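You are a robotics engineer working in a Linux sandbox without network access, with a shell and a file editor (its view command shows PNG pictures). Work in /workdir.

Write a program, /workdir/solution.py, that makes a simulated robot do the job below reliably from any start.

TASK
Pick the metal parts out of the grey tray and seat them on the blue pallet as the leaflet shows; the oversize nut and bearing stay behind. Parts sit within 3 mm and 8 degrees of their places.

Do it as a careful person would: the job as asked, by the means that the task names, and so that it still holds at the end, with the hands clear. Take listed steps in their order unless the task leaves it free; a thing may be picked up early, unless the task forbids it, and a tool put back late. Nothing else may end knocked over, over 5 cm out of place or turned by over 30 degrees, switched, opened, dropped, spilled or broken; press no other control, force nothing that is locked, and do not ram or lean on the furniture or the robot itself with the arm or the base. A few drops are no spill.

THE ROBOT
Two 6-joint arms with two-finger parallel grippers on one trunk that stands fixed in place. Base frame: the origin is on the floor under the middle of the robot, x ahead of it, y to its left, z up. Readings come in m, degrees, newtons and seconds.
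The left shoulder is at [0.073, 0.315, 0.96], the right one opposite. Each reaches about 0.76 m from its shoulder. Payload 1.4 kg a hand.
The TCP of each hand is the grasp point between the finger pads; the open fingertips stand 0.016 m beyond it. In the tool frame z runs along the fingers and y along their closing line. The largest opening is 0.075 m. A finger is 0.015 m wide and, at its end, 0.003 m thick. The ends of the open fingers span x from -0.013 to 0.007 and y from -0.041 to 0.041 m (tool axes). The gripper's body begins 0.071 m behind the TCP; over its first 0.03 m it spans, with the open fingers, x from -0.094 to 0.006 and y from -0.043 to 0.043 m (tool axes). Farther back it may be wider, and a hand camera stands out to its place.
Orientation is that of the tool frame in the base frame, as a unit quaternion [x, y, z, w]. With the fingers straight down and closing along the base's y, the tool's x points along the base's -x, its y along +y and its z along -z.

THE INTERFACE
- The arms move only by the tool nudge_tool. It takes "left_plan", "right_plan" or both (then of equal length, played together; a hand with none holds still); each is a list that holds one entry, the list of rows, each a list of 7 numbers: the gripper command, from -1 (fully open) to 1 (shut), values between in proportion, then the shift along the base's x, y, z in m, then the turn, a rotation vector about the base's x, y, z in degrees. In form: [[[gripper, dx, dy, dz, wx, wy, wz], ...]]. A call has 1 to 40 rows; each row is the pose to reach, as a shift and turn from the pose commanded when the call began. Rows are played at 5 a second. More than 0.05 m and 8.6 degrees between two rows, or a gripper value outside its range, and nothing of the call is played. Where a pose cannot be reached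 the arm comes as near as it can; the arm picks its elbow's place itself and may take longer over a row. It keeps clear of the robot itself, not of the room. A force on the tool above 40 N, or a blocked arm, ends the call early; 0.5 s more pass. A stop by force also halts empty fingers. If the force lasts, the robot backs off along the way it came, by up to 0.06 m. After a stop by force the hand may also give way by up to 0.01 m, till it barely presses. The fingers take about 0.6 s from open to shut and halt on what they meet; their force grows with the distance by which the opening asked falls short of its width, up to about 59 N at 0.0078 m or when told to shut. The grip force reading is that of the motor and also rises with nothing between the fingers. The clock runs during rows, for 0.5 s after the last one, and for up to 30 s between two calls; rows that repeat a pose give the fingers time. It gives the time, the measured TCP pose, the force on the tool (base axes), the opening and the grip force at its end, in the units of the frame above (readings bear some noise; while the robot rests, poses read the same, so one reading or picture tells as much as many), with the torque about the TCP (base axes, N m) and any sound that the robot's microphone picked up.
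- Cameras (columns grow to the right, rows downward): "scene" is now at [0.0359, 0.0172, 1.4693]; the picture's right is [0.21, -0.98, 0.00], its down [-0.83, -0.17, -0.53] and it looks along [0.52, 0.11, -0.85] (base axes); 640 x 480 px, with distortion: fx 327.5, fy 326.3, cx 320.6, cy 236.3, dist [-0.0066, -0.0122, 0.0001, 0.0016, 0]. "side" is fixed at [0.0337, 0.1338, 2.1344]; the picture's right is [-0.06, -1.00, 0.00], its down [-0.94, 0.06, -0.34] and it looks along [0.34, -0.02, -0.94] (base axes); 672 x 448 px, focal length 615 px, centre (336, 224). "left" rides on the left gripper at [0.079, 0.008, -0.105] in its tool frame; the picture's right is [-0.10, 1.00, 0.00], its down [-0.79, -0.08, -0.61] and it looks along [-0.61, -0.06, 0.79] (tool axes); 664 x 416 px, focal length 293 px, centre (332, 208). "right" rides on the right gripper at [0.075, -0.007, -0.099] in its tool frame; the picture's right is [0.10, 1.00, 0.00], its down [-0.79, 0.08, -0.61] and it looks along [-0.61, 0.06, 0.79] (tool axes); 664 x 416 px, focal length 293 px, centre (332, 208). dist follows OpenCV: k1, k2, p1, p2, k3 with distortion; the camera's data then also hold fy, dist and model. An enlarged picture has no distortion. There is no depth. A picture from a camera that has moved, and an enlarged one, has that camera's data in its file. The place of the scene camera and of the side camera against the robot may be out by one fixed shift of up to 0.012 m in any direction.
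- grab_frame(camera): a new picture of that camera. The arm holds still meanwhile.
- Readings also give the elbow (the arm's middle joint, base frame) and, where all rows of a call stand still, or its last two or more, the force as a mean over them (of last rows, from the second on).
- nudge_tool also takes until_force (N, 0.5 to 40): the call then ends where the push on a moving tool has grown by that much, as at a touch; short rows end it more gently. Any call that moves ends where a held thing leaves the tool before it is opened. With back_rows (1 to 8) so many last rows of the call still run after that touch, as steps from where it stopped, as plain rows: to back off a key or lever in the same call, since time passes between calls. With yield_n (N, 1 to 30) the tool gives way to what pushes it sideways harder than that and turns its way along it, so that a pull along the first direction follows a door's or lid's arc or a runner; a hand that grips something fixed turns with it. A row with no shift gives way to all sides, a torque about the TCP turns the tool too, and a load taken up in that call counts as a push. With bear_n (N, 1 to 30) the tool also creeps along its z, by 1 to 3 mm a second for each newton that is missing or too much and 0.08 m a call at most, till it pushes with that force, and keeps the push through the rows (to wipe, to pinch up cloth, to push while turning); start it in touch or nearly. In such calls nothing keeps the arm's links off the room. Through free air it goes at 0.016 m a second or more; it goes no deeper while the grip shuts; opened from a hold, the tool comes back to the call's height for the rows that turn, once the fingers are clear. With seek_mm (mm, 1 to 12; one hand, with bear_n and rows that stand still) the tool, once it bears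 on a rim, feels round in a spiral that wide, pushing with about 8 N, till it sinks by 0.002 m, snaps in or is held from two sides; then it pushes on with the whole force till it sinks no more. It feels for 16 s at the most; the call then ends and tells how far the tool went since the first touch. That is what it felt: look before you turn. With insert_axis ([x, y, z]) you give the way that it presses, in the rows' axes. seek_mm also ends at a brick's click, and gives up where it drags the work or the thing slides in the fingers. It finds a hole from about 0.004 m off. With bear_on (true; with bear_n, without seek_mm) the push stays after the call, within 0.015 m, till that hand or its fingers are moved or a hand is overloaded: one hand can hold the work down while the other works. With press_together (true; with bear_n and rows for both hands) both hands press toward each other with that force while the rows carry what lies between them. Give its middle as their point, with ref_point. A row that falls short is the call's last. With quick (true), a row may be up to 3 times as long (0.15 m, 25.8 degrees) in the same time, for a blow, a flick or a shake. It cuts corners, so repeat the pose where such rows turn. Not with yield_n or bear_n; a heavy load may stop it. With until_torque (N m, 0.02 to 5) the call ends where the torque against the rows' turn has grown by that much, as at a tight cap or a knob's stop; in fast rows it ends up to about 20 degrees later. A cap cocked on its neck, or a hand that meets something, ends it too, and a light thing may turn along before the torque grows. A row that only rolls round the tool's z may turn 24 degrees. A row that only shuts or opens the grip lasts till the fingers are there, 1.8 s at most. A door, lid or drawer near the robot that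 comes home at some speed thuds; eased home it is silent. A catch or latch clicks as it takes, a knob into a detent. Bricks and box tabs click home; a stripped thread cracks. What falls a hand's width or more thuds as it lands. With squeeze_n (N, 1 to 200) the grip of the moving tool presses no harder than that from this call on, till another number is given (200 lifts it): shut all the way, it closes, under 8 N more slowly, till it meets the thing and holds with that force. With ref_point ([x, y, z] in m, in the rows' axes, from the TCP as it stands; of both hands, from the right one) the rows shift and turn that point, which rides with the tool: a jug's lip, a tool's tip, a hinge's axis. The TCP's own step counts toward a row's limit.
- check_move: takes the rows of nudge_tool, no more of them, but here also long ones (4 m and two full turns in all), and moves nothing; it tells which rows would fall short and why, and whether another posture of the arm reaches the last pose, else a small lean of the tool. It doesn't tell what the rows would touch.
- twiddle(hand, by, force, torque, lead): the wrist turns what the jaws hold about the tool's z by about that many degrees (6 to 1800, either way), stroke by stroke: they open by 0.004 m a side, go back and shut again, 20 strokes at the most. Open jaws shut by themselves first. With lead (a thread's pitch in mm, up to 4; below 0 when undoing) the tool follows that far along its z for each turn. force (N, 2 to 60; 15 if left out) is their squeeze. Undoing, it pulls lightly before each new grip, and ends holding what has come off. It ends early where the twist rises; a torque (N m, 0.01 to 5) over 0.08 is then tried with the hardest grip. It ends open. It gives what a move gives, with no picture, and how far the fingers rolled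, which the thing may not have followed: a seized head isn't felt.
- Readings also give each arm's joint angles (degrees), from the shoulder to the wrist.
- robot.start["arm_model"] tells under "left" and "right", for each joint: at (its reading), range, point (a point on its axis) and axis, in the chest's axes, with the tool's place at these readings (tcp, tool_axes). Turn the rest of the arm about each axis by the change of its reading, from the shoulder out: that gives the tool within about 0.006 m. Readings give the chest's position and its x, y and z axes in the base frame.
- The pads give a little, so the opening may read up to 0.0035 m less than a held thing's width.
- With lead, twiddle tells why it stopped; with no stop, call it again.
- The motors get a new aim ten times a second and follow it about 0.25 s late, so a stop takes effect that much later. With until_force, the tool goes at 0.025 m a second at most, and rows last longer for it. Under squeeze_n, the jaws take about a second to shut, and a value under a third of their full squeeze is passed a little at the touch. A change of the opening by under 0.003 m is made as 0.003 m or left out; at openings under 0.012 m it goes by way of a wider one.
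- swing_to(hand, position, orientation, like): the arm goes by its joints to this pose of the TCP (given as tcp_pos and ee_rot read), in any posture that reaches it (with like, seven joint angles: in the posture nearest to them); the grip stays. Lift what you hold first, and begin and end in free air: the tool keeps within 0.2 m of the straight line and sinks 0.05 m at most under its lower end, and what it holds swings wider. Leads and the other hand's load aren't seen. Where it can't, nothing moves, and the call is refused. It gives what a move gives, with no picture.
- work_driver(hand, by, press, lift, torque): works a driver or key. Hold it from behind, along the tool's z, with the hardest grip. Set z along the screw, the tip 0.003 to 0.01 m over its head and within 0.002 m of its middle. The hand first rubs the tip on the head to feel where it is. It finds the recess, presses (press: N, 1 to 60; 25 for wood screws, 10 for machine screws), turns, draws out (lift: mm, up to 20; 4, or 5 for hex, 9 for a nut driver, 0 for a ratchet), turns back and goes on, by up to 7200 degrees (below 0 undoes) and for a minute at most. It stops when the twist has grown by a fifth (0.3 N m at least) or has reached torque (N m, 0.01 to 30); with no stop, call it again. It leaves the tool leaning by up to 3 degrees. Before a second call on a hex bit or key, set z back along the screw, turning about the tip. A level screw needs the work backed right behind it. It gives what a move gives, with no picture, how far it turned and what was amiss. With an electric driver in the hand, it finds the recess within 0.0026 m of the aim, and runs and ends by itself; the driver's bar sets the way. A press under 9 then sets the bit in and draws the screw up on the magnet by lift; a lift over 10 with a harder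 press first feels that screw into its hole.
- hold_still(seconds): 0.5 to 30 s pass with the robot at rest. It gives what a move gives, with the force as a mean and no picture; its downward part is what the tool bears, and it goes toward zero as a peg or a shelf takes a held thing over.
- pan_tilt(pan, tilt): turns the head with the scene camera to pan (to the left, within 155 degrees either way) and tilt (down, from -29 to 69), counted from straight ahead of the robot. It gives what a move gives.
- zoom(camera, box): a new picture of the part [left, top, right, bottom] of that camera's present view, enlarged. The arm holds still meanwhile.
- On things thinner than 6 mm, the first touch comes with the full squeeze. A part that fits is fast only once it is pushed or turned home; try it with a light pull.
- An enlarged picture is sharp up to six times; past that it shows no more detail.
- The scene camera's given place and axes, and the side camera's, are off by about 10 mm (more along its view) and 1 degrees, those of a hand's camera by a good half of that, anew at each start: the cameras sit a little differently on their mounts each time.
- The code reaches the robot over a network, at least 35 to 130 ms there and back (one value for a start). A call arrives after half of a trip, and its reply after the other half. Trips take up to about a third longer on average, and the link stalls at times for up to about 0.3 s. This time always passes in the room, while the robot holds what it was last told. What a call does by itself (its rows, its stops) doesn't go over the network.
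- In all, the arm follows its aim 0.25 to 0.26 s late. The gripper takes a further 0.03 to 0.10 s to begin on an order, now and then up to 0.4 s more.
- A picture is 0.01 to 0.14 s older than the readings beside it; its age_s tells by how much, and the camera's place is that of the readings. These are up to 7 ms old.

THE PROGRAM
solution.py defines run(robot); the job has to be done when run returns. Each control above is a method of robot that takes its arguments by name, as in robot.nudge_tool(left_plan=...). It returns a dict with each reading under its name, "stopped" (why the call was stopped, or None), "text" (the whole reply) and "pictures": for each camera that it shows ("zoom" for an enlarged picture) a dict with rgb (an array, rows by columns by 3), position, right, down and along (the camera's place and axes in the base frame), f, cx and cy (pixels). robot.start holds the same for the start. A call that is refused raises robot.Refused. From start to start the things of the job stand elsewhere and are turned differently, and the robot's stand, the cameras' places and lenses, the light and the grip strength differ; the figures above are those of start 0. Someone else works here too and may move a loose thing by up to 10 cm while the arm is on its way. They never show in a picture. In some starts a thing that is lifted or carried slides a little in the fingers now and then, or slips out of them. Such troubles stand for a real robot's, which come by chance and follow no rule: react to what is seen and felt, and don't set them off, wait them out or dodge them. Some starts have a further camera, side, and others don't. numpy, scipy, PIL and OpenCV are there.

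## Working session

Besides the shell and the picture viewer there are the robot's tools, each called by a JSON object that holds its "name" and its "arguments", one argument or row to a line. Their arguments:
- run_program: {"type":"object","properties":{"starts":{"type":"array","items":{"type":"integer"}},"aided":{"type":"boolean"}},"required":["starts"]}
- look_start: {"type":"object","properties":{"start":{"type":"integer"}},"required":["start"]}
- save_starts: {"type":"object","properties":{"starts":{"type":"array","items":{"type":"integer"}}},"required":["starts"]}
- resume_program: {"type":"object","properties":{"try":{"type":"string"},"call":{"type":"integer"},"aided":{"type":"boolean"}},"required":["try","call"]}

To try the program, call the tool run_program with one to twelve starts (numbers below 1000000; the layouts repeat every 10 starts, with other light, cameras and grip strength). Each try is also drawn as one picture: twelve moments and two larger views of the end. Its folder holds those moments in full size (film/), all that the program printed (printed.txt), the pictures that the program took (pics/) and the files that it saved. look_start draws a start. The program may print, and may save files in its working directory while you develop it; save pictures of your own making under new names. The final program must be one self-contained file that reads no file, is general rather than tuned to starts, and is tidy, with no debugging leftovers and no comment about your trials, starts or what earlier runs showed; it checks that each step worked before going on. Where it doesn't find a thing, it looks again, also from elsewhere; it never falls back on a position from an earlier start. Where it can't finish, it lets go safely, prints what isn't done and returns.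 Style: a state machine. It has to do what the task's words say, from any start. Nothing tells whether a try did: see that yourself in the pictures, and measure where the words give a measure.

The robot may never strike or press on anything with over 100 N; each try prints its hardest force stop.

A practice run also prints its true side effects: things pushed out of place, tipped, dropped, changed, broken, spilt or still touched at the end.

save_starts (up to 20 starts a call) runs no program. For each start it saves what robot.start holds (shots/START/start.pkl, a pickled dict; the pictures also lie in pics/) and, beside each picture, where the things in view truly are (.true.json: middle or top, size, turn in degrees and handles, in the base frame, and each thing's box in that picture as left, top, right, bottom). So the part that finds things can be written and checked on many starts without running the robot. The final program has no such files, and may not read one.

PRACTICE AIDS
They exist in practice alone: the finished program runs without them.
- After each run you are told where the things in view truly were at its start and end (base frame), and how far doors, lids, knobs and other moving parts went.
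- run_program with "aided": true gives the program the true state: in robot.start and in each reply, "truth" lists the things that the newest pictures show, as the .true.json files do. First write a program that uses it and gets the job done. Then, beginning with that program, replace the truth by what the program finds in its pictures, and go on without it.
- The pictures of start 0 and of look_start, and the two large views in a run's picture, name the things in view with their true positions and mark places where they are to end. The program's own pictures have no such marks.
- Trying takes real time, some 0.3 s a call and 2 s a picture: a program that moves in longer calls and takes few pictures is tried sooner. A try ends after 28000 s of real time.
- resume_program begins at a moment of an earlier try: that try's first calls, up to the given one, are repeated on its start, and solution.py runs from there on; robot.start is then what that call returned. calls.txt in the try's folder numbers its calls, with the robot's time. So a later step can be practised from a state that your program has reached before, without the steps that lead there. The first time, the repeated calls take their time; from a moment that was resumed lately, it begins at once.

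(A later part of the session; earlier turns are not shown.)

{"name": "run_program", "arguments": {
  "starts": [90,91,92,93,94,95,96,97,98,99,100,101]
}}

```text
start 90: the program ran to its end; ended at 1121 s after 609 calls; force stops 0; side effects: none; picture: runs/029_start90/film.png
truly, at the start (base frame, m): kit pallet middle [0.513, -0.117, 0.761], turned -43.0 degrees; cap screw middle [0.521, 0.417, 0.812], turned 16.0 degrees; cap screw middle [0.548, 0.193, 0.812], turned -7.0 degrees; bronze bush middle [0.594, 0.44, 0.817], turned -82.0 degrees; bronze bush middle [0.543, 0.267, 0.817], turned -82.0 degrees; shaft collar middle [0.627, 0.182, 0.811], turned 118.0 degrees; shaft collar middle [0.469, 0.294, 0.811], turned -7.0 degrees; toothed pulley middle [0.527, 0.338, 0.817], turned -82.0 degrees; ball bearing middle [0.454, 0.358, 0.811], turned -82.0 degrees; steel nut middle [0.615, 0.312, 0.811], turned -68.0 degrees; steel nut middle [0.439, 0.421, 0.811], turned -41.0 degrees; parallel key middle [0.597, 0.37, 0.81], turned -20.0 degrees; parallel key middle [0.481, 0.17, 0.81], turned 22.0 degrees; oversize nut middle [0.462, 0.234, 0.813], turned -62.0 degrees; grey picking tray middle [0.53, 0.302, 0.799], turned 8.0 degrees
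truly, at the end (base frame, m): kit pallet middle [0.513, -0.117, 0.761], turned -43.0 degrees; cap screw middle [0.479, -0.012, 0.775], turned -3.0 degrees; cap screw middle [0.521, -0.05, 0.775], turned 23.0 degrees; bronze bush middle [0.617, -0.14, 0.777], turned -178.0 degrees; bronze bush middle [0.572, -0.098, 0.777], turned 145.0 degrees; shaft collar middle [0.484, -0.089, 0.772], turned 145.0 degrees; shaft collar middle [0.443, -0.051, 0.772], turned 136.0 degrees; toothed pulley middle [0.532, -0.134, 0.778], turned 136.0 degrees; ball bearing middle [0.582, -0.178, 0.767], turned -93.0 degrees; steel nut middle [0.442, -0.125, 0.766], turned -103.0 degrees; steel nut middle [0.404, -0.089, 0.766], turned -43.0 degrees; parallel key middle [0.54, -0.217, 0.767], turned -44.0 degrees; parallel key middle [0.489, -0.169, 0.767], turned -43.0 degrees; oversize nut middle [0.462, 0.234, 0.813], turned -62.0 degrees; grey picking tray middle [0.53, 0.302, 0.799], turned 8.0 degrees
All twelve parts are seated.

start 91: the program ran to its end; ended at 956 s after 520 calls; force stops 0; side effects: none; picture: runs/029_start91/film.png
truly, at the start (base frame, m): kit pallet middle [0.451, -0.28, 0.761], turned -18.0 degrees; cap screw middle [0.405, 0.219, 0.812], turned 15.0 degrees; cap screw middle [0.431, -0.006, 0.812], turned -7.0 degrees; bronze bush middle [0.478, 0.241, 0.817], turned -83.0 degrees; bronze bush middle [0.426, 0.069, 0.817], turned -83.0 degrees; shaft collar middle [0.51, -0.017, 0.811], turned 117.0 degrees; shaft collar middle [0.352, 0.096, 0.811], turned -8.0 degrees; toothed pulley middle [0.411, 0.14, 0.817], turned -83.0 degrees; ball bearing middle [0.337, 0.161, 0.811], turned -83.0 degrees; steel nut middle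 [0.499, 0.113, 0.811], turned -69.0 degrees; steel nut middle [0.323, 0.223, 0.811], turned -42.0 degrees; parallel key middle [0.481, 0.171, 0.81], turned -21.0 degrees; parallel key middle [0.364, -0.028, 0.81], turned 21.0 degrees; oversize nut middle [0.346, 0.037, 0.813], turned -63.0 degrees; leaflet middle [0.743, -0.211, 0.873], turned -83.0 degrees; oversize bearing middle [0.493, 0.048, 0.811], turned -83.0 degrees
truly, at the end (base frame, m): kit pallet middle [0.451, -0.28, 0.761], turned -18.0 degrees; cap screw middle [0.429, -0.217, 0.775], turned -6.0 degrees; cap screw middle [0.376, -0.199, 0.775], turned 2.0 degrees; bronze bush middle [0.555, -0.256, 0.777], turned -75.0 degrees; bronze bush middle [0.496, -0.238, 0.777], turned -68.0 degrees; shaft collar middle [0.412, -0.268, 0.772], turned 156.0 degrees; shaft collar middle [0.359, -0.251, 0.772], turned -2.0 degrees; toothed pulley middle [0.476, -0.288, 0.778], turned -139.0 degrees; ball bearing middle [0.54, -0.306, 0.767], turned -95.0 degrees; steel nut middle [0.391, -0.317, 0.766], turned 101.0 degrees; steel nut middle [0.342, -0.302, 0.766], turned -138.0 degrees; parallel key middle [0.519, -0.359, 0.767], turned -18.0 degrees; parallel key middle [0.452, -0.337, 0.767], turned -17.0 degrees
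All twelve parts are seated.

start 92: the program ran to its end; ended at 1119 s after 598 calls; force stops 0; side effects: none; picture: runs/029_start92/film.png
truly, at the start (base frame, m): kit pallet middle [0.468, -0.264, 0.761], turned 64.0 degrees; cap screw middle [0.491, 0.262, 0.812], turned 9.0 degrees; cap screw middle [0.489, 0.036, 0.812], turned -14.0 degrees; bronze bush middle [0.566, 0.275, 0.817], turned -89.0 degrees; bronze bush middle [0.494, 0.111, 0.817], turned -89.0 degrees; shaft collar middle [0.567, 0.015, 0.811], turned 111.0 degrees; shaft collar middle [0.423, 0.146, 0.811], turned -14.0 degrees; toothed pulley middle [0.487, 0.183, 0.817], turned -89.0 degrees; ball bearing middle [0.417, 0.212, 0.811], turned -89.0 degrees; steel nut middle [0.571, 0.145, 0.811], turned -75.0 degrees; steel nut middle [0.41, 0.276, 0.811], turned -48.0 degrees; parallel key middle [0.561, 0.205, 0.81], turned -27.0 degrees; parallel key middle [0.421, 0.022, 0.81], turned 15.0 degrees; oversize nut middle [0.41, 0.088, 0.813], turned -69.0 degrees; oversize bearing middle [0.558, 0.081, 0.811], turned -89.0 degrees; grey picking tray middle [0.485, 0.147, 0.799], turned 1.0 degrees
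truly, at the end (base frame, m): kit pallet middle [0.413, -0.286, 0.761], turned 60.0 degrees; cap screw middle [0.319, -0.343, 0.775], turned 101.0 degrees; cap screw middle [0.346, -0.294, 0.775], turned -72.0 degrees; bronze bush middle [0.413, -0.18, 0.777], turned -138.0 degrees; bronze bush middle [0.382, -0.233, 0.777], turned -128.0 degrees; shaft collar middle [0.393, -0.321, 0.772], turned 107.0 degrees; shaft collar middle [0.366, -0.369, 0.772], turned -106.0 degrees; toothed pulley middle [0.426, -0.264, 0.778], turned -176.0 degrees; ball bearing middle [0.458, -0.205, 0.767], turned 138.0 degrees; steel nut middle [0.437, -0.353, 0.766], turned -180.0 degrees; steel nut middle [0.41, -0.398, 0.766], turned -59.0 degrees; parallel key middle [0.504, -0.238, 0.767], turned 59.0 degrees; parallel key middle [0.469, -0.299, 0.767], turned 60.0 degrees
All twelve parts are seated.

start 93: the program ran to its end; ended at 895 s after 491 calls; force stops 0; side effects: none; picture: runs/029_start93/film.png
truly, at the start (base frame, m): kit pallet middle [0.433, -0.393, 0.761], turned 93.0 degrees; cap screw middle [0.474, 0.161, 0.812], turned 9.0 degrees; cap screw middle [0.472, -0.065, 0.812], turned -14.0 degrees; bronze bush middle [0.549, 0.174, 0.817], turned -90.0 degrees; bronze bush middle [0.477, 0.01, 0.817], turned -90.0 degrees; shaft collar middle [0.549, -0.086, 0.811], turned 110.0 degrees; shaft collar middle [0.406, 0.045, 0.811], turned -15.0 degrees; toothed pulley middle [0.47, 0.082, 0.817], turned -90.0 degrees; ball bearing middle [0.4, 0.111, 0.811], turned -90.0 degrees; steel nut middle [0.554, 0.044, 0.811], turned -76.0 degrees; steel nut middle [0.393, 0.175, 0.811], turned -49.0 degrees; parallel key middle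 [0.544, 0.104, 0.81], turned -28.0 degrees; parallel key middle [0.403, -0.079, 0.81], turned 14.0 degrees; oversize nut middle [0.393, -0.013, 0.813], turned -70.0 degrees; oversize bearing middle [0.541, -0.02, 0.811], turned -90.0 degrees; grey picking tray middle [0.468, 0.046, 0.799], turned 0.0 degrees
truly, at the end (base frame, m): kit pallet middle [0.433, -0.393, 0.761], turned 93.0 degrees; cap screw middle [0.385, -0.491, 0.775], turned 74.0 degrees; cap screw middle [0.382, -0.435, 0.775], turned 22.0 degrees; bronze bush middle [0.374, -0.304, 0.777], turned -106.0 degrees; bronze bush middle [0.377, -0.366, 0.777], turned 114.0 degrees; shaft collar middle [0.435, -0.432, 0.772], turned -91.0 degrees; shaft collar middle [0.438, -0.488, 0.772], turned -152.0 degrees; toothed pulley middle [0.431, -0.367, 0.778], turned -132.0 degrees; ball bearing middle [0.426, -0.302, 0.767], turned 21.0 degrees; steel nut middle [0.493, -0.488, 0.766], turned -147.0 degrees; steel nut middle [0.49, -0.436, 0.766], turned -87.0 degrees; parallel key middle [0.482, -0.303, 0.767], turned -87.0 degrees; parallel key middle [0.486, -0.373, 0.767], turned -87.0 degrees
All twelve parts are seated.

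start 94: the program ran to its end; ended at 1239 s after 650 calls; force stops 0; side effects: none; picture: runs/029_start94/film.png
truly, at the start (base frame, m): kit pallet middle [0.517, -0.282, 0.761], turned 170.0 degrees; cap screw middle [0.533, 0.283, 0.812], turned 4.0 degrees; cap screw middle [0.513, 0.058, 0.812], turned -18.0 degrees; bronze bush middle [0.609, 0.29, 0.817], turned -94.0 degrees; bronze bush middle [0.523, 0.132, 0.817], turned -94.0 degrees; shaft collar middle [0.588, 0.031, 0.811], turned 106.0 degrees; shaft collar middle [0.456, 0.173, 0.811], turned -19.0 degrees; toothed pulley middle [0.522, 0.204, 0.817], turned -94.0 degrees; ball bearing middle [0.455, 0.239, 0.811], turned -94.0 degrees; steel nut middle [0.603, 0.16, 0.811], turned -80.0 degrees; steel nut middle [0.453, 0.303, 0.811], turned -53.0 degrees; parallel key middle [0.598, 0.221, 0.81], turned -32.0 degrees; parallel key middle [0.443, 0.049, 0.81], turned 10.0 degrees; oversize nut middle [0.438, 0.116, 0.813], turned -74.0 degrees; oversize bearing middle [0.585, 0.097, 0.811], turned -94.0 degrees; grey picking tray middle [0.518, 0.168, 0.799], turned -4.0 degrees
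truly, at the end (base frame, m): kit pallet middle [0.517, -0.282, 0.761], turned 170.0 degrees; cap screw middle [0.603, -0.351, 0.775], turned 75.0 degrees; cap screw middle [0.548, -0.341, 0.775], turned 54.0 degrees; bronze bush middle [0.417, -0.32, 0.777], turned -146.0 degrees; bronze bush middle [0.479, -0.33, 0.777], turned -157.0 degrees; shaft collar middle [0.556, -0.289, 0.772], turned 152.0 degrees; shaft collar middle [0.612, -0.298, 0.772], turned -90.0 degrees; toothed pulley middle [0.492, -0.277, 0.778], turned -165.0 degrees; ball bearing middle [0.426, -0.269, 0.767], turned -179.0 degrees; steel nut middle [0.572, -0.236, 0.766], turned -70.0 degrees; steel nut middle [0.623, -0.245, 0.766], turned 171.0 degrees; parallel key middle [0.439, -0.214, 0.767], turned -10.0 degrees; parallel key middle [0.509, -0.226, 0.767], turned -10.0 degrees
All twelve parts are seated.

start 95: the program ran to its end; ended at 1028 s after 567 calls; force stops 1, the hardest at 40 N; side effects: none; picture: runs/029_start95/film.png
truly, at the start (base frame, m): kit pallet middle [0.419, -0.241, 0.761], turned -160.0 degrees; cap screw middle [0.374, 0.344, 0.812], turned 10.0 degrees; cap screw middle [0.375, 0.118, 0.812], turned -13.0 degrees; bronze bush middle [0.448, 0.359, 0.817], turned -89.0 degrees; bronze bush middle [0.378, 0.193, 0.817], turned -89.0 degrees; shaft collar middle [0.452, 0.099, 0.811], turned 111.0 degrees; shaft collar middle [0.307, 0.228, 0.811], turned -14.0 degrees; toothed pulley middle [0.37, 0.265, 0.817], turned -89.0 degrees; ball bearing middle [0.3, 0.294, 0.811], turned -89.0 degrees; steel nut middle [0.455, 0.229, 0.811], turned -75.0 degrees; steel nut middle [0.292, 0.357, 0.811], turned -48.0 degrees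; parallel key middle [0.444, 0.289, 0.81], turned -27.0 degrees; parallel key middle [0.306, 0.104, 0.81], turned 15.0 degrees; oversize nut middle [0.295, 0.169, 0.813], turned -69.0 degrees; oversize bearing middle [0.443, 0.165, 0.811], turned -89.0 degrees; grey picking tray middle [0.369, 0.229, 0.799], turned 1.0 degrees
truly, at the end (base frame, m): kit pallet middle [0.419, -0.241, 0.761], turned -160.0 degrees; cap screw middle [0.529, -0.258, 0.775], turned -13.0 degrees; cap screw middle [0.475, -0.277, 0.775], turned -7.0 degrees; bronze bush middle [0.352, -0.324, 0.777], turned 168.0 degrees; bronze bush middle [0.411, -0.302, 0.777], turned -166.0 degrees; shaft collar middle [0.509, -0.207, 0.772], turned 18.0 degrees; shaft collar middle [0.457, -0.226, 0.772], turned -104.0 degrees; toothed pulley middle [0.395, -0.249, 0.778], turned -153.0 degrees; ball bearing middle [0.334, -0.274, 0.767], turned 144.0 degrees; steel nut middle [0.444, -0.174, 0.766], turned -100.0 degrees; steel nut middle [0.493, -0.155, 0.766], turned -40.0 degrees; parallel key middle [0.317, -0.221, 0.767], turned 20.0 degrees; parallel key middle [0.383, -0.196, 0.767], turned 20.0 degrees; grey picking tray middle [0.369, 0.229, 0.799], turned 1.0 degrees; oversize nut middle [0.295, 0.17, 0.813], turned -69.0 degrees
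All twelve parts are seated.

start 96: the program ran to its end; ended at 1176 s after 623 calls; force stops 0; side effects: none; picture: runs/029_start96/film.png
truly, at the start (base frame, m): kit pallet middle [0.506, -0.187, 0.761], turned -23.0 degrees; cap screw middle [0.479, 0.346, 0.812], turned 15.0 degrees; cap screw middle [0.502, 0.122, 0.812], turned -8.0 degrees; bronze bush middle [0.553, 0.368, 0.817], turned -83.0 degrees; bronze bush middle [0.499, 0.196, 0.817], turned -83.0 degrees; shaft collar middle [0.581, 0.11, 0.811], turned 117.0 degrees; shaft collar middle [0.425, 0.224, 0.811], turned -8.0 degrees; toothed pulley middle [0.484, 0.267, 0.817], turned -83.0 degrees; ball bearing middle [0.411, 0.289, 0.811], turned -83.0 degrees; steel nut middle [0.572, 0.239, 0.811], turned -69.0 degrees; steel nut middle [0.397, 0.352, 0.811], turned -42.0 degrees; parallel key middle [0.555, 0.298, 0.81], turned -21.0 degrees; parallel key middle [0.435, 0.1, 0.81], turned 21.0 degrees; oversize nut middle [0.418, 0.165, 0.813], turned -63.0 degrees; oversize bearing middle [0.566, 0.174, 0.811], turned -83.0 degrees; grey picking tray middle [0.486, 0.231, 0.799], turned 7.0 degrees
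truly, at the end (base frame, m): kit pallet middle [0.506, -0.187, 0.761], turned -23.0 degrees; cap screw middle [0.49, -0.122, 0.775], turned 124.0 degrees; cap screw middle [0.44, -0.1, 0.775], turned 13.0 degrees; bronze bush middle [0.612, -0.174, 0.777], turned -149.0 degrees; bronze bush middle [0.555, -0.149, 0.777], turned 0.0 degrees; shaft collar middle [0.418, -0.15, 0.772], turned 125.0 degrees; shaft collar middle [0.469, -0.171, 0.772], turned -103.0 degrees; toothed pulley middle [0.53, -0.198, 0.778], turned -29.0 degrees; ball bearing middle [0.592, -0.221, 0.767], turned 77.0 degrees; steel nut middle [0.395, -0.199, 0.766], turned -143.0 degrees; steel nut middle [0.443, -0.219, 0.766], turned -143.0 degrees; parallel key middle [0.567, -0.271, 0.767], turned -23.0 degrees; parallel key middle [0.502, -0.244, 0.767], turned -23.0 degrees
All twelve parts are seated.

start 97: the program ran to its end; ended at 860 s after 473 calls; force stops 0; side effects: none; picture: runs/029_start97/film.png
truly, at the start (base frame, m): kit pallet middle [0.433, -0.335, 0.761], turned -11.0 degrees; cap screw middle [0.47, 0.166, 0.812], turned 6.0 degrees; cap screw middle [0.458, -0.06, 0.812], turned -16.0 degrees; bronze bush middle [0.546, 0.176, 0.817], turned -92.0 degrees; bronze bush middle [0.466, 0.015, 0.817], turned -92.0 degrees; shaft collar middle [0.535, -0.084, 0.811], turned 108.0 degrees; shaft collar middle [0.397, 0.053, 0.811], turned -17.0 degrees; toothed pulley middle [0.462, 0.087, 0.817], turned -92.0 degrees; ball bearing middle [0.393, 0.119, 0.811], turned -92.0 degrees; steel nut middle [0.545, 0.046, 0.811], turned -78.0 degrees; steel nut middle [0.39, 0.183, 0.811], turned -51.0 degrees; parallel key middle [0.537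, 0.106, 0.81], turned -30.0 degrees; parallel key middle [0.389, -0.071, 0.81], turned 12.0 degrees; oversize nut middle [0.381, -0.004, 0.813], turned -72.0 degrees; oversize bearing middle [0.529, -0.017, 0.811], turned -92.0 degrees; grey picking tray middle [0.459, 0.051, 0.799], turned -2.0 degrees
truly, at the end (base frame, m): kit pallet middle [0.433, -0.335, 0.761], turned -11.0 degrees; cap screw middle [0.349, -0.264, 0.775], turned -29.0 degrees; cap screw middle [0.404, -0.274, 0.775], turned -6.0 degrees; bronze bush middle [0.533, -0.3, 0.777], turned -161.0 degrees; bronze bush middle [0.472, -0.288, 0.777], turned -15.0 degrees; shaft collar middle [0.393, -0.327, 0.772], turned -73.0 degrees; shaft collar middle [0.339, -0.316, 0.772], turned -2.0 degrees; toothed pulley middle [0.459, -0.34, 0.778], turned -147.0 degrees; ball bearing middle [0.524, -0.351, 0.767], turned -97.0 degrees; steel nut middle [0.326, -0.369, 0.766], turned 169.0 degrees; steel nut middle [0.378, -0.379, 0.766], turned -131.0 degrees; parallel key middle [0.509, -0.405, 0.767], turned -11.0 degrees; parallel key middle [0.44, -0.392, 0.767], turned -11.0 degrees
All twelve parts are seated.

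start 98: the program ran to its end; ended at 1120 s after 591 calls; force stops 0; side effects: none; picture: runs/029_start98/film.png
truly, at the start (base frame, m): kit pallet middle [0.459, -0.278, 0.761], turned 152.0 degrees; cap screw middle [0.448, 0.31, 0.812], turned 9.0 degrees; cap screw middle [0.447, 0.084, 0.812], turned -14.0 degrees; bronze bush middle [0.523, 0.324, 0.817], turned -89.0 degrees; bronze bush middle [0.451, 0.159, 0.817], turned -89.0 degrees; shaft collar middle [0.524, 0.064, 0.811], turned 111.0 degrees; shaft collar middle [0.381, 0.195, 0.811], turned -14.0 degrees; toothed pulley middle [0.444, 0.231, 0.817], turned -89.0 degrees; ball bearing middle [0.374, 0.26, 0.811], turned -89.0 degrees; steel nut middle [0.529, 0.194, 0.811], turned -75.0 degrees; steel nut middle [0.367, 0.324, 0.811], turned -48.0 degrees; parallel key middle [0.518, 0.254, 0.81], turned -27.0 degrees; parallel key middle [0.378, 0.071, 0.81], turned 15.0 degrees; oversize nut middle [0.367, 0.136, 0.813], turned -69.0 degrees; grey picking tray middle [0.443, 0.195, 0.799], turned 1.0 degrees; oversize bearing middle [0.515, 0.13, 0.811], turned -89.0 degrees
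truly, at the end (base frame, m): kit pallet middle [0.459, -0.278, 0.761], turned 152.0 degrees; cap screw middle [0.519, -0.371, 0.775], turned 88.0 degrees; cap screw middle [0.469, -0.344, 0.775], turned 65.0 degrees; bronze bush middle [0.352, -0.283, 0.777], turned -5.0 degrees; bronze bush middle [0.408, -0.312, 0.777], turned -136.0 degrees; shaft collar middle [0.494, -0.297, 0.772], turned 150.0 degrees; shaft collar middle [0.544, -0.323, 0.772], turned -43.0 degrees; toothed pulley middle [0.436, -0.266, 0.778], turned -108.0 degrees; ball bearing middle [0.377, -0.238, 0.767], turned -17.0 degrees; steel nut middle [0.525, -0.252, 0.766], turned 32.0 degrees; steel nut middle [0.571, -0.276, 0.766], turned -28.0 degrees; parallel key middle [0.407, -0.19, 0.767], turned -28.0 degrees; parallel key middle [0.469, -0.223, 0.767], turned -28.0 degrees; oversize nut middle [0.367, 0.136, 0.813], turned -69.0 degrees; grey picking tray middle [0.443, 0.195, 0.799], turned 1.0 degrees
All twelve parts are seated.

start 99: the program ran to its end; ended at 979 s after 514 calls; force stops 0; side effects: none; picture: runs/029_start99/film.png
truly, at the start (base frame, m): kit pallet middle [0.432, -0.32, 0.761], turned 145.0 degrees; cap screw middle [0.43, 0.218, 0.812], turned 6.0 degrees; cap screw middle [0.417, -0.008, 0.812], turned -17.0 degrees; bronze bush middle [0.505, 0.228, 0.817], turned -92.0 degrees; bronze bush middle [0.425, 0.067, 0.817], turned -92.0 degrees; shaft collar middle [0.493, -0.032, 0.811], turned 108.0 degrees; shaft collar middle [0.357, 0.106, 0.811], turned -17.0 degrees; toothed pulley middle [0.422, 0.139, 0.817], turned -92.0 degrees; ball bearing middle [0.353, 0.172, 0.811], turned -92.0 degrees; steel nut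 middle [0.504, 0.098, 0.811], turned -78.0 degrees; steel nut middle [0.35, 0.236, 0.811], turned -51.0 degrees; parallel key middle [0.497, 0.158, 0.81], turned -30.0 degrees; parallel key middle [0.348, -0.018, 0.81], turned 12.0 degrees; oversize nut middle [0.34, 0.048, 0.813], turned -72.0 degrees; oversize bearing middle [0.488, 0.034, 0.811], turned -92.0 degrees; grey picking tray middle [0.418, 0.103, 0.799], turned -2.0 degrees
truly, at the end (base frame, m): kit pallet middle [0.432, -0.32, 0.761], turned 145.0 degrees; cap screw middle [0.434, -0.386, 0.775], turned 81.0 degrees; cap screw middle [0.48, -0.419, 0.775], turned -16.0 degrees; bronze bush middle [0.325, -0.312, 0.777], turned -2.0 degrees; bronze bush middle [0.376, -0.348, 0.777], turned -126.0 degrees; shaft collar middle [0.464, -0.342, 0.772], turned -29.0 degrees; shaft collar middle [0.51, -0.375, 0.772], turned -74.0 degrees; toothed pulley middle [0.411, -0.305, 0.778], turned -138.0 degrees; ball bearing middle [0.356, -0.269, 0.767], turned -148.0 degrees; steel nut middle [0.543, -0.331, 0.766], turned -95.0 degrees; steel nut middle [0.5, -0.302, 0.766], turned -35.0 degrees; parallel key middle [0.391, -0.225, 0.767], turned -35.0 degrees; parallel key middle [0.448, -0.266, 0.767], turned -35.0 degrees
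All twelve parts are seated.

start 100: the program ran to its end; ended at 1056 s after 567 calls; force stops 0; side effects: none; picture: runs/029_start100/film.png
truly, at the start (base frame, m): kit pallet middle [0.513, -0.117, 0.761], turned -43.0 degrees; cap screw middle [0.521, 0.417, 0.812], turned 16.0 degrees; cap screw middle [0.548, 0.193, 0.812], turned -7.0 degrees; bronze bush middle [0.594, 0.44, 0.817], turned -82.0 degrees; bronze bush middle [0.543, 0.267, 0.817], turned -82.0 degrees; shaft collar middle [0.627, 0.182, 0.811], turned 118.0 degrees; shaft collar middle [0.468, 0.294, 0.811], turned -7.0 degrees; toothed pulley middle [0.527, 0.338, 0.817], turned -82.0 degrees; ball bearing middle [0.454, 0.358, 0.811], turned -82.0 degrees; steel nut middle [0.615, 0.312, 0.811], turned -68.0 degrees; steel nut middle [0.439, 0.421, 0.811], turned -41.0 degrees; parallel key middle [0.597, 0.37, 0.81], turned -20.0 degrees; parallel key middle [0.481, 0.17, 0.81], turned 22.0 degrees; oversize nut middle [0.462, 0.234, 0.813], turned -62.0 degrees; grey picking tray middle [0.53, 0.302, 0.799], turned 8.0 degrees; oversize bearing middle [0.61, 0.246, 0.811], turned -82.0 degrees
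truly, at the end (base frame, m): kit pallet middle [0.513, -0.117, 0.761], turned -43.0 degrees; cap screw middle [0.52, -0.05, 0.775], turned -17.0 degrees; cap screw middle [0.48, -0.011, 0.775], turned 21.0 degrees; bronze bush middle [0.617, -0.14, 0.777], turned -162.0 degrees; bronze bush middle [0.571, -0.098, 0.777], turned 139.0 degrees; shaft collar middle [0.484, -0.089, 0.772], turned 168.0 degrees; shaft collar middle [0.443, -0.051, 0.772], turned 131.0 degrees; toothed pulley middle [0.531, -0.135, 0.778], turned 155.0 degrees; ball bearing middle [0.582, -0.179, 0.767], turned -69.0 degrees; steel nut middle [0.442, -0.125, 0.766], turned -103.0 degrees; steel nut middle [0.405, -0.089, 0.766], turned -163.0 degrees; parallel key middle [0.54, -0.217, 0.767], turned -44.0 degrees; parallel key middle [0.489, -0.169, 0.767], turned -43.0 degrees; oversize nut middle [0.462, 0.234, 0.813], turned -62.0 degrees; grey picking tray middle [0.53, 0.302, 0.799], turned 8.0 degrees
All twelve parts are seated.

start 101: the program ran to its end; ended at 934 s after 522 calls; force stops 0; side effects: none; picture: runs/029_start101/film.png
truly, at the start (base frame, m): kit pallet middle [0.451, -0.28, 0.761], turned -18.0 degrees; cap screw middle [0.405, 0.219, 0.812], turned 15.0 degrees; cap screw middle [0.431, -0.006, 0.812], turned -6.0 degrees; bronze bush middle [0.478, 0.241, 0.817], turned -83.0 degrees; bronze bush middle [0.426, 0.069, 0.817], turned -83.0 degrees; shaft collar middle [0.51, -0.017, 0.811], turned 117.0 degrees; shaft collar middle [0.352, 0.096, 0.811], turned -8.0 degrees; toothed pulley middle [0.411, 0.14, 0.817], turned -83.0 degrees; ball bearing middle [0.338, 0.16, 0.811], turned -83.0 degrees; steel nut middle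 [0.499, 0.113, 0.811], turned -69.0 degrees; steel nut middle [0.323, 0.223, 0.811], turned -42.0 degrees; parallel key middle [0.481, 0.171, 0.81], turned -21.0 degrees; parallel key middle [0.364, -0.028, 0.81], turned 21.0 degrees; oversize nut middle [0.346, 0.036, 0.813], turned -63.0 degrees; leaflet middle [0.743, -0.211, 0.873], turned -83.0 degrees; oversize bearing middle [0.494, 0.048, 0.811], turned -83.0 degrees
truly, at the end (base frame, m): kit pallet middle [0.451, -0.28, 0.761], turned -18.0 degrees; cap screw middle [0.43, -0.217, 0.775], turned -6.0 degrees; cap screw middle [0.376, -0.199, 0.775], turned 0.0 degrees; bronze bush middle [0.555, -0.257, 0.777], turned -32.0 degrees; bronze bush middle [0.496, -0.238, 0.777], turned 58.0 degrees; shaft collar middle [0.413, -0.268, 0.772], turned 150.0 degrees; shaft collar middle [0.359, -0.251, 0.772], turned 1.0 degrees; toothed pulley middle [0.476, -0.288, 0.778], turned -142.0 degrees; ball bearing middle [0.54, -0.306, 0.767], turned -99.0 degrees; steel nut middle [0.39, -0.318, 0.766], turned -138.0 degrees; steel nut middle [0.341, -0.302, 0.766], turned 162.0 degrees; parallel key middle [0.518, -0.358, 0.767], turned -17.0 degrees; parallel key middle [0.452, -0.337, 0.767], turned -18.0 degrees
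All twelve parts are seated.
```

```bash
cd /workdir/dev; cp final.py good_029.py; cat > meas.py <<'EOF'
# stdin: per line "start px py yaw" + 12 x "x y z" (mm) in the reply's order + yaws of nuts and keys
import sys,numpy as np
S=[[(-96,54),(-40,54)],[(30,54),(92,54)],[(-96,0),(-40,0)],[(26,0)],[(92,2)],[(-98,-54),(-46,-54)],[(18,-54),(88,-54)]]; Zs=[775.5,777.5,772,778,767,766.5,767]
for l in sys.stdin:
    v=np.array(l.replace('|',' ').split(),float); a=np.radians(v[3]); R=np.array([[np.cos(a),-np.sin(a)],[np.sin(a),np.cos(a)]]); P=v[4:40].reshape(12,3); i=0; worst=[]
    for seats,z in zip(S,Zs):
        pts=P[i:i+len(seats)]; i+=len(seats)
        worst.append(max(min(np.linalg.norm(np.r_[v[1:3]+R@s,z]-p) for p in pts) for s in seats))
    turn=[abs((y-v[3]+m/2)%m-m/2) for y,m in zip(v[40:],(60,60,180,180))]
    print(int(v[0]),'worst mm by kind',np.round(worst,1),'worst turn',max(turn),'OK' if max(worst)<3 and max(turn)<8 else 'BAD')
EOF
python meas.py <<'EOF'
90 513 -117 -43|479 -12 775 521 -50 775 617 -140 777 572 -98 777 484 -89 772 443 -51 772 532 -134 778 582 -178 767 442 -125 766 404 -89 766 540 -217 767 489 -169 767|-103 -43 -44 -43
91 451 -280 -18|429 -217 775 376 -199 775 555 -256 777 496 -238 777 412 -268 772 359 -251 772 476 -288 778 540 -306 767 391 -317 766 342 -302 766 519 -359 767 452 -337 767|101 -138 -18 -17
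92 413 -286 60|319 -343 775 346 -294 775 413 -180 777 382 -233 777 393 -321 772 366 -369 772 426 -264 778 458 -205 767 437 -353 766 410 -398 766 504 -238 767 469 -299 767|-180 -59 59 60
93 433 -393 93|385 -491 775 382 -435 775 374 -304 777 377 -366 777 435 -432 772 438 -488 772 431 -367 778 426 -302 767 493 -488 766 490 -436 766 482 -303 767 486 -373 767|-147 -87 -87 -87
94 517 -282 170|603 -351 775 548 -341 775 417 -320 777 479 -330 777 556 -289 772 612 -298 772 492 -277 778 426 -269 767 572 -236 766 623 -245 766 439 -214 767 509 -226 767|-70 171 -10 -10
95 419 -241 -160|529 -258 775 475 -277 775 352 -324 777 411 -302 777 509 -207 772 457 -226 772 395 -249 778 334 -274 767 444 -174 766 493 -155 766 317 -221 767 383 -196 767|-100 -40 20 20
96 506 -187 -23|490 -122 775 440 -100 775 612 -174 777 555 -149 777 418 -150 772 469 -171 772 530 -198 778 592 -221 767 395 -199 766 443 -219 766 567 -271 767 502 -244 767|-143 -143 -23 -23
97 433 -335 -11|349 -264 775 404 -274 775 533 -300 777 472 -288 777 393 -327 772 339 -316 772 459 -340 778 524 -351 767 326 -369 766 378 -379 766 509 -405 767 440 -392 767|169 -131 -11 -11
98 459 -278 152|519 -371 775 469 -344 775 352 -283 777 408 -312 777 494 -297 772 544 -323 772 436 -266 778 377 -238 767 525 -252 766 571 -276 766 407 -190 767 469 -223 767|32 -28 -28 -28
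99 432 -320 145|434 -386 775 480 -419 775 325 -312 777 376 -348 777 464 -342 772 510 -375 772 411 -305 778 356 -269 767 543 -331 766 500 -302 766 391 -225 767 448 -266 767|-95 -35 -35 -35
100 513 -117 -43|520 -50 775 480 -11 775 617 -140 777 571 -98 777 484 -89 772 443 -51 772 531 -135 778 582 -179 767 442 -125 766 405 -89 766 540 -217 767 489 -169 767|-103 -163 -44 -43
101 451 -280 -18|430 -217 775 376 -199 775 555 -257 777 496 -238 777 413 -268 772 359 -251 772 476 -288 778 540 -306 767 390 -318 766 341 -302 766 518 -358 767 452 -337 767|-138 162 -17 -18
EOF
grep -v "s nudge_tool$\|s grab_frame$\|s zoom$" ../runs/029_start95/calls.txt | head; grep -B8 -A6 stopped ../runs/027_start68/log.txt | cut -c1-150
```

```text
90 worst mm by kind [0.8 0.6 0.8 0.7 0.5 1.  0.7] worst turn 1.0 OK
91 worst mm by kind [1.1 1.2 1.  0.3 1.  1.4 1.1] worst turn 1.0 OK
92 worst mm by kind [1.3 1.1 1.  0.5 0.8 0.9 1.6] worst turn 1.0 OK
93 worst mm by kind [1.2 0.7 0.9 0.6 0.8 1.1 0.8] worst turn 0.0 OK
94 worst mm by kind [1.6 1.  0.8 0.8 1.  1.  0.8] worst turn 1.0 OK
95 worst mm by kind [1.7 1.8 1.4 1.  0.8 1.8 1.1] worst turn 0.0 OK
96 worst mm by kind [1.4 0.9 0.6 0.8 0.5 0.8 1.1] worst turn 0.0 OK
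97 worst mm by kind [0.6 0.9 0.8 0.5 0.5 0.8 0.7] worst turn 0.0 OK
98 worst mm by kind [0.8 1.1 0.4 0.2 1.4 0.6 1.3] worst turn 0.0 OK
99 worst mm by kind [1.3 1.2 1.2 0.3 0.5 1.1 0.6] worst turn 0.0 OK
100 worst mm by kind [1.2 0.9 0.8 1.  0.8 1.  0.7] worst turn 1.0 OK
101 worst mm by kind [0.9 0.6 1.  0.3 1.  1.1 0.6] worst turn 1.0 OK
13 18.6 s pan_tilt
49 106.2 s swing_to
72 181.4 s swing_to
94 229.1 s swing_to
123 273.0 s swing_to
144 313.0 s swing_to
173 359.1 s swing_to
203 410.8 s swing_to
224 450.3 s swing_to
249 484.4 s swing_to
89 back_off
92 survey
100 choose
100 screw R3.9 a-50 t36 j6=-13 w18 @0.35,-0.06,0.75
100 take
102   pallet  0.73 [ 0.4  3.1  1.7  0.5  0.2 -0.2] 71.3
103   take screw 0.61 [ 2.5 -0.2 -0.3]
104 miss [-3.4 -2.  -0.1]
105 [stopped] stopped in row 4 (right hand): the force on the tool passed its limit at 40 N (the readings are from after the stop); the commanded pose
105 back_off
108 survey
109 SETTLE True [ 0.1  0.1  0.1 -0.1  0.  -0. ]
116 choose
116 screw R5.8 a-50 t36 j6=-14 w18 @0.35,-0.06,0.75
116 take
```

View /workdir/runs/029_start95/film.png

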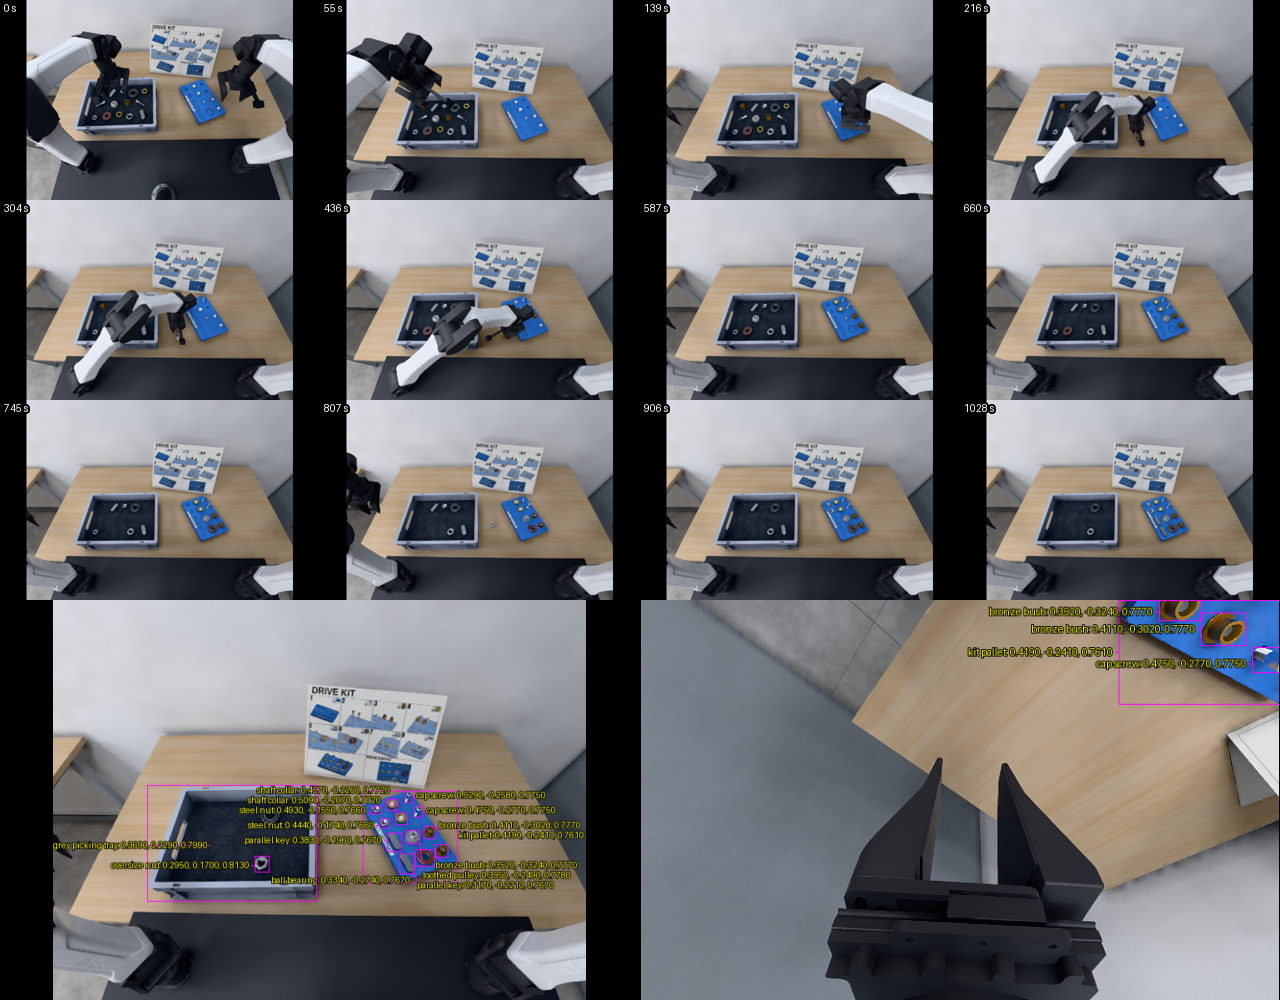

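```bash
cd /workdir/dev; cat calls.py; python calls.py 027_start68 100 110 | cut -c1-260; awk '{print $1,$4}' ../runs/029_start95/calls.txt | awk '{printf "%s:%s ",$1,substr($2,1,2)}' | cut -c1-3300; ls ../runs/029_start95/pics | wc -l
```

```text
# calls.py run lo hi : readings of the moving arm per call
import pickle,sys,numpy as np
np.set_printoptions(precision=0,suppress=True,linewidth=200)
R=pickle.load(open('/workdir/runs/%s/rec.pkl'%sys.argv[1],'rb'))['log']
for i in range(int(sys.argv[2]),int(sys.argv[3])):
    n,k,b=R[i]
    h='left' if 'left_plan' in k else 'right' if 'right_plan' in k else k.get('hand')
    if h: print(i+1,n[:5],h[0],len(k.get(h+'_plan',[[]])[0]),np.array(b[h+'_tcp_pos'])*1e3,'q',np.delete(b[h+'_joint angles'],2),'F',np.array(b[h+'_force']),'T',np.array(b[h+'_wrist_torque'])*10,'w%.0f'%(b[h+'_gripper_width']*1e3),b['stopped'] or '')
101 nudge r 21 [ 310. -108.  810.] q [ 34.   8. 143.  -1.  80. -13.] F [ 1. -1.  4.] T [-1.  1. -1.] w30 
104 nudge r 8 [ 308. -106.  749.] q [ 35.  22. 146. -19.  82. -11.] F [-1. -1.  6.] T [0. 1. 1.] w30 
105 nudge r 4 [ 311. -106.  749.] q [ 35.  22. 146. -19.  82. -11.] F [-0.  0.  2.] T [-0. -1. -0.] w30 stopped in row 4 (right hand): the force on the tool passed its limit at 40 N (the readings are from after the stop); the commanded pose is now the measured
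106 nudge r 1 [ 311. -106.  749.] q [ 35.  22. 146. -19.  82. -11.] F [0. 0. 1.] T [ 0. -1. -0.] w30 
107 nudge r 2 [ 311. -106.  749.] q [ 35.  22. 146. -19.  82. -11.] F [-0.  0.  1.] T [ 0. -1.  0.] w30 
108 nudge r 4 [ 312. -107.  777.] q [ 35.  16. 145. -12.  82. -11.] F [-0. -0. -4.] T [ 0. -0.  0.] w30 
109 nudge r 3 [ 313. -107.  818.] q [ 34.   6. 142.   0.  82. -11.] F [-1. -0. -3.] T [ 0. -1.  0.] w30 
110 swing r 0 [ 312. -107.  818.] q [ 35.   6. 142.   0.  82. -11.] F [-0. -0.  0.] T [-0.  0.  0.] w30 
1:nu 2:nu 3:zo 4:nu 5:zo 6:nu 7:nu 8:nu 9:zo 10:nu 11:zo 12:nu 13:pa 14:gr 15:zo 16:zo 17:zo 18:zo 19:zo 20:zo 21:zo 22:zo 23:zo 24:zo 25:zo 26:zo 27:zo 28:nu 29:gr 30:nu 31:gr 32:nu 33:nu 34:nu 35:nu 36:gr 37:nu 38:nu 39:gr 40:nu 41:gr 42:nu 43:nu 44:gr 45:nu 46:gr 47:nu 48:nu 49:sw 50:nu 51:gr 52:nu 53:gr 54:nu 55:nu 56:gr 57:nu 58:gr 59:nu 60:nu 61:gr 62:nu 63:gr 64:nu 65:nu 66:gr 67:nu 68:nu 69:gr 70:nu 71:nu 72:sw 73:gr 74:zo 75:zo 76:nu 77:gr 78:zo 79:nu 80:nu 81:nu 82:nu 83:nu 84:nu 85:nu 86:gr 87:nu 88:nu 89:nu 90:nu 91:nu 92:nu 93:nu 94:sw 95:gr 96:zo 97:zo 98:zo 99:nu 100:gr 101:zo 102:nu 103:nu 104:nu 105:nu 106:nu 107:nu 108:nu 109:nu 110:zo 111:gr 112:nu 113:zo 114:gr 115:nu 116:nu 117:nu 118:nu 119:nu 120:nu 121:nu 122:nu 123:sw 124:gr 125:zo 126:zo 127:nu 128:gr 129:zo 130:nu 131:nu 132:nu 133:nu 134:nu 135:nu 136:gr 137:nu 138:nu 139:nu 140:nu 141:nu 142:nu 143:nu 144:sw 145:gr 146:zo 147:zo 148:zo 149:nu 150:gr 151:zo 152:nu 153:nu 154:nu 155:nu 156:nu 157:nu 158:zo 159:gr 160:nu 161:zo 162:gr 163:nu 164:nu 165:nu 166:nu 167:nu 168:nu 169:nu 170:nu 171:nu 172:nu 173:sw 174:gr 175:zo 176:zo 177:nu 178:gr 179:zo 180:nu 181:nu 182:nu 183:nu 184:nu 185:nu 186:nu 187:nu 188:zo 189:gr 190:nu 191:zo 192:gr 193:nu 194:nu 195:nu 196:nu 197:nu 198:nu 199:nu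 200:nu 201:nu 202:nu 203:sw 204:gr 205:zo 206:zo 207:nu 208:gr 209:zo 210:nu 211:nu 212:nu 213:nu 214:nu 215:nu 216:gr 217:nu 218:nu 219:nu 220:nu 221:nu 222:nu 223:nu 224:sw 225:gr 226:zo 227:zo 228:zo 229:nu 230:gr 231:zo 232:nu 233:nu 234:nu 235:nu 236:nu 237:zo 238:gr 239:nu 240:zo 241:gr 242:nu 243:nu 244:nu 245:nu 246:nu 247:nu 248:nu 249:sw 250:gr 251:zo 252:zo 253:nu 254:nu 255:gr 256:zo 257:nu 258:nu 259:nu 260:nu 261:nu 262:nu 263:nu 264:nu 265:nu 266:nu 267:zo 268:gr 269:nu 270:zo 271:gr 272:nu 273:nu 274:nu 275:nu 276:nu 277:nu 278:nu 279:nu 280:nu 281:nu 282:sw 283:gr 284:zo 285:zo 286:nu 287:gr 288:zo 289:nu 290:nu 291:nu 292:nu 293:nu 294:nu 295:zo 296:gr 297:nu 298:zo 299:gr 300:nu 301:nu 302:nu 303:nu 304:nu 305:nu 306:nu 307:nu 308:sw 309:gr 310:zo 311:zo 312:nu 313:gr 314:zo 315:nu 316:nu 317:nu 318:nu 319:nu 320:nu 321:gr 322:nu 323:nu 324:nu 325:nu 326:nu 327:nu 328:nu 329:sw 330:gr 331:zo 332:zo 333:zo 334:nu 335:gr 336:zo 337:nu 338:nu 339:nu 340:nu 341:nu 342:zo 343:gr 344:nu 345:zo 346:gr 347:nu 348:nu 349:nu 350:nu 351:nu 352:nu 353:sw 354:gr 355:zo 356:zo 357:nu 358:gr 359:zo 360:nu 361:nu 362:nu 363:nu 364:nu 365:nu 366:gr 367:nu 368:nu 369:nu 370:nu 371:nu 372:nu 373:nu 374:sw 375:gr 376:zo 377:zo 378:zo 379:nu 380:gr 381:zo 382:nu 383:nu 384:nu 385:nu 386:nu 387:zo 388:gr 389:nu 390:zo 391:gr 392:nu 393:nu 394:nu 395:nu 396:nu 397:nu 398:nu 399:nu 400:nu 401:nu 402:sw 403:nu 404:sw 405:gr 406:zo 407:zo 408:gr 409:zo 410:zo 411:zo 412:gr 413:zo 414:zo 415:zo 416:gr 417:zo 418:zo 419:zo 420:nu 421:gr 422:zo 423:nu 424:nu 425:nu 426:nu 427:nu 428:nu 429:gr 430:nu 431:nu 432:nu 433:nu 434:nu 435:nu 436:nu 437:nu 438:sw 439:gr 440:zo 441:zo 442:zo 443:nu 444:gr 445:zo 446:nu 447:nu 448:nu 449:nu 450:nu 451:zo 452:gr 453:nu 454:zo 455:gr 456:nu 457:nu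 458:nu 459:nu 460:nu 461:nu 462:nu 463:nu 464:sw 465:gr 466:zo 467:zo 468:nu 469:gr 470:zo 471:nu 472:nu 473:nu 474:nu 475:nu 476:nu 477:zo 478:gr 479:nu 480:zo 481:gr 482:nu 483:nu 484:nu 485:nu 486:nu 487:nu
418
```

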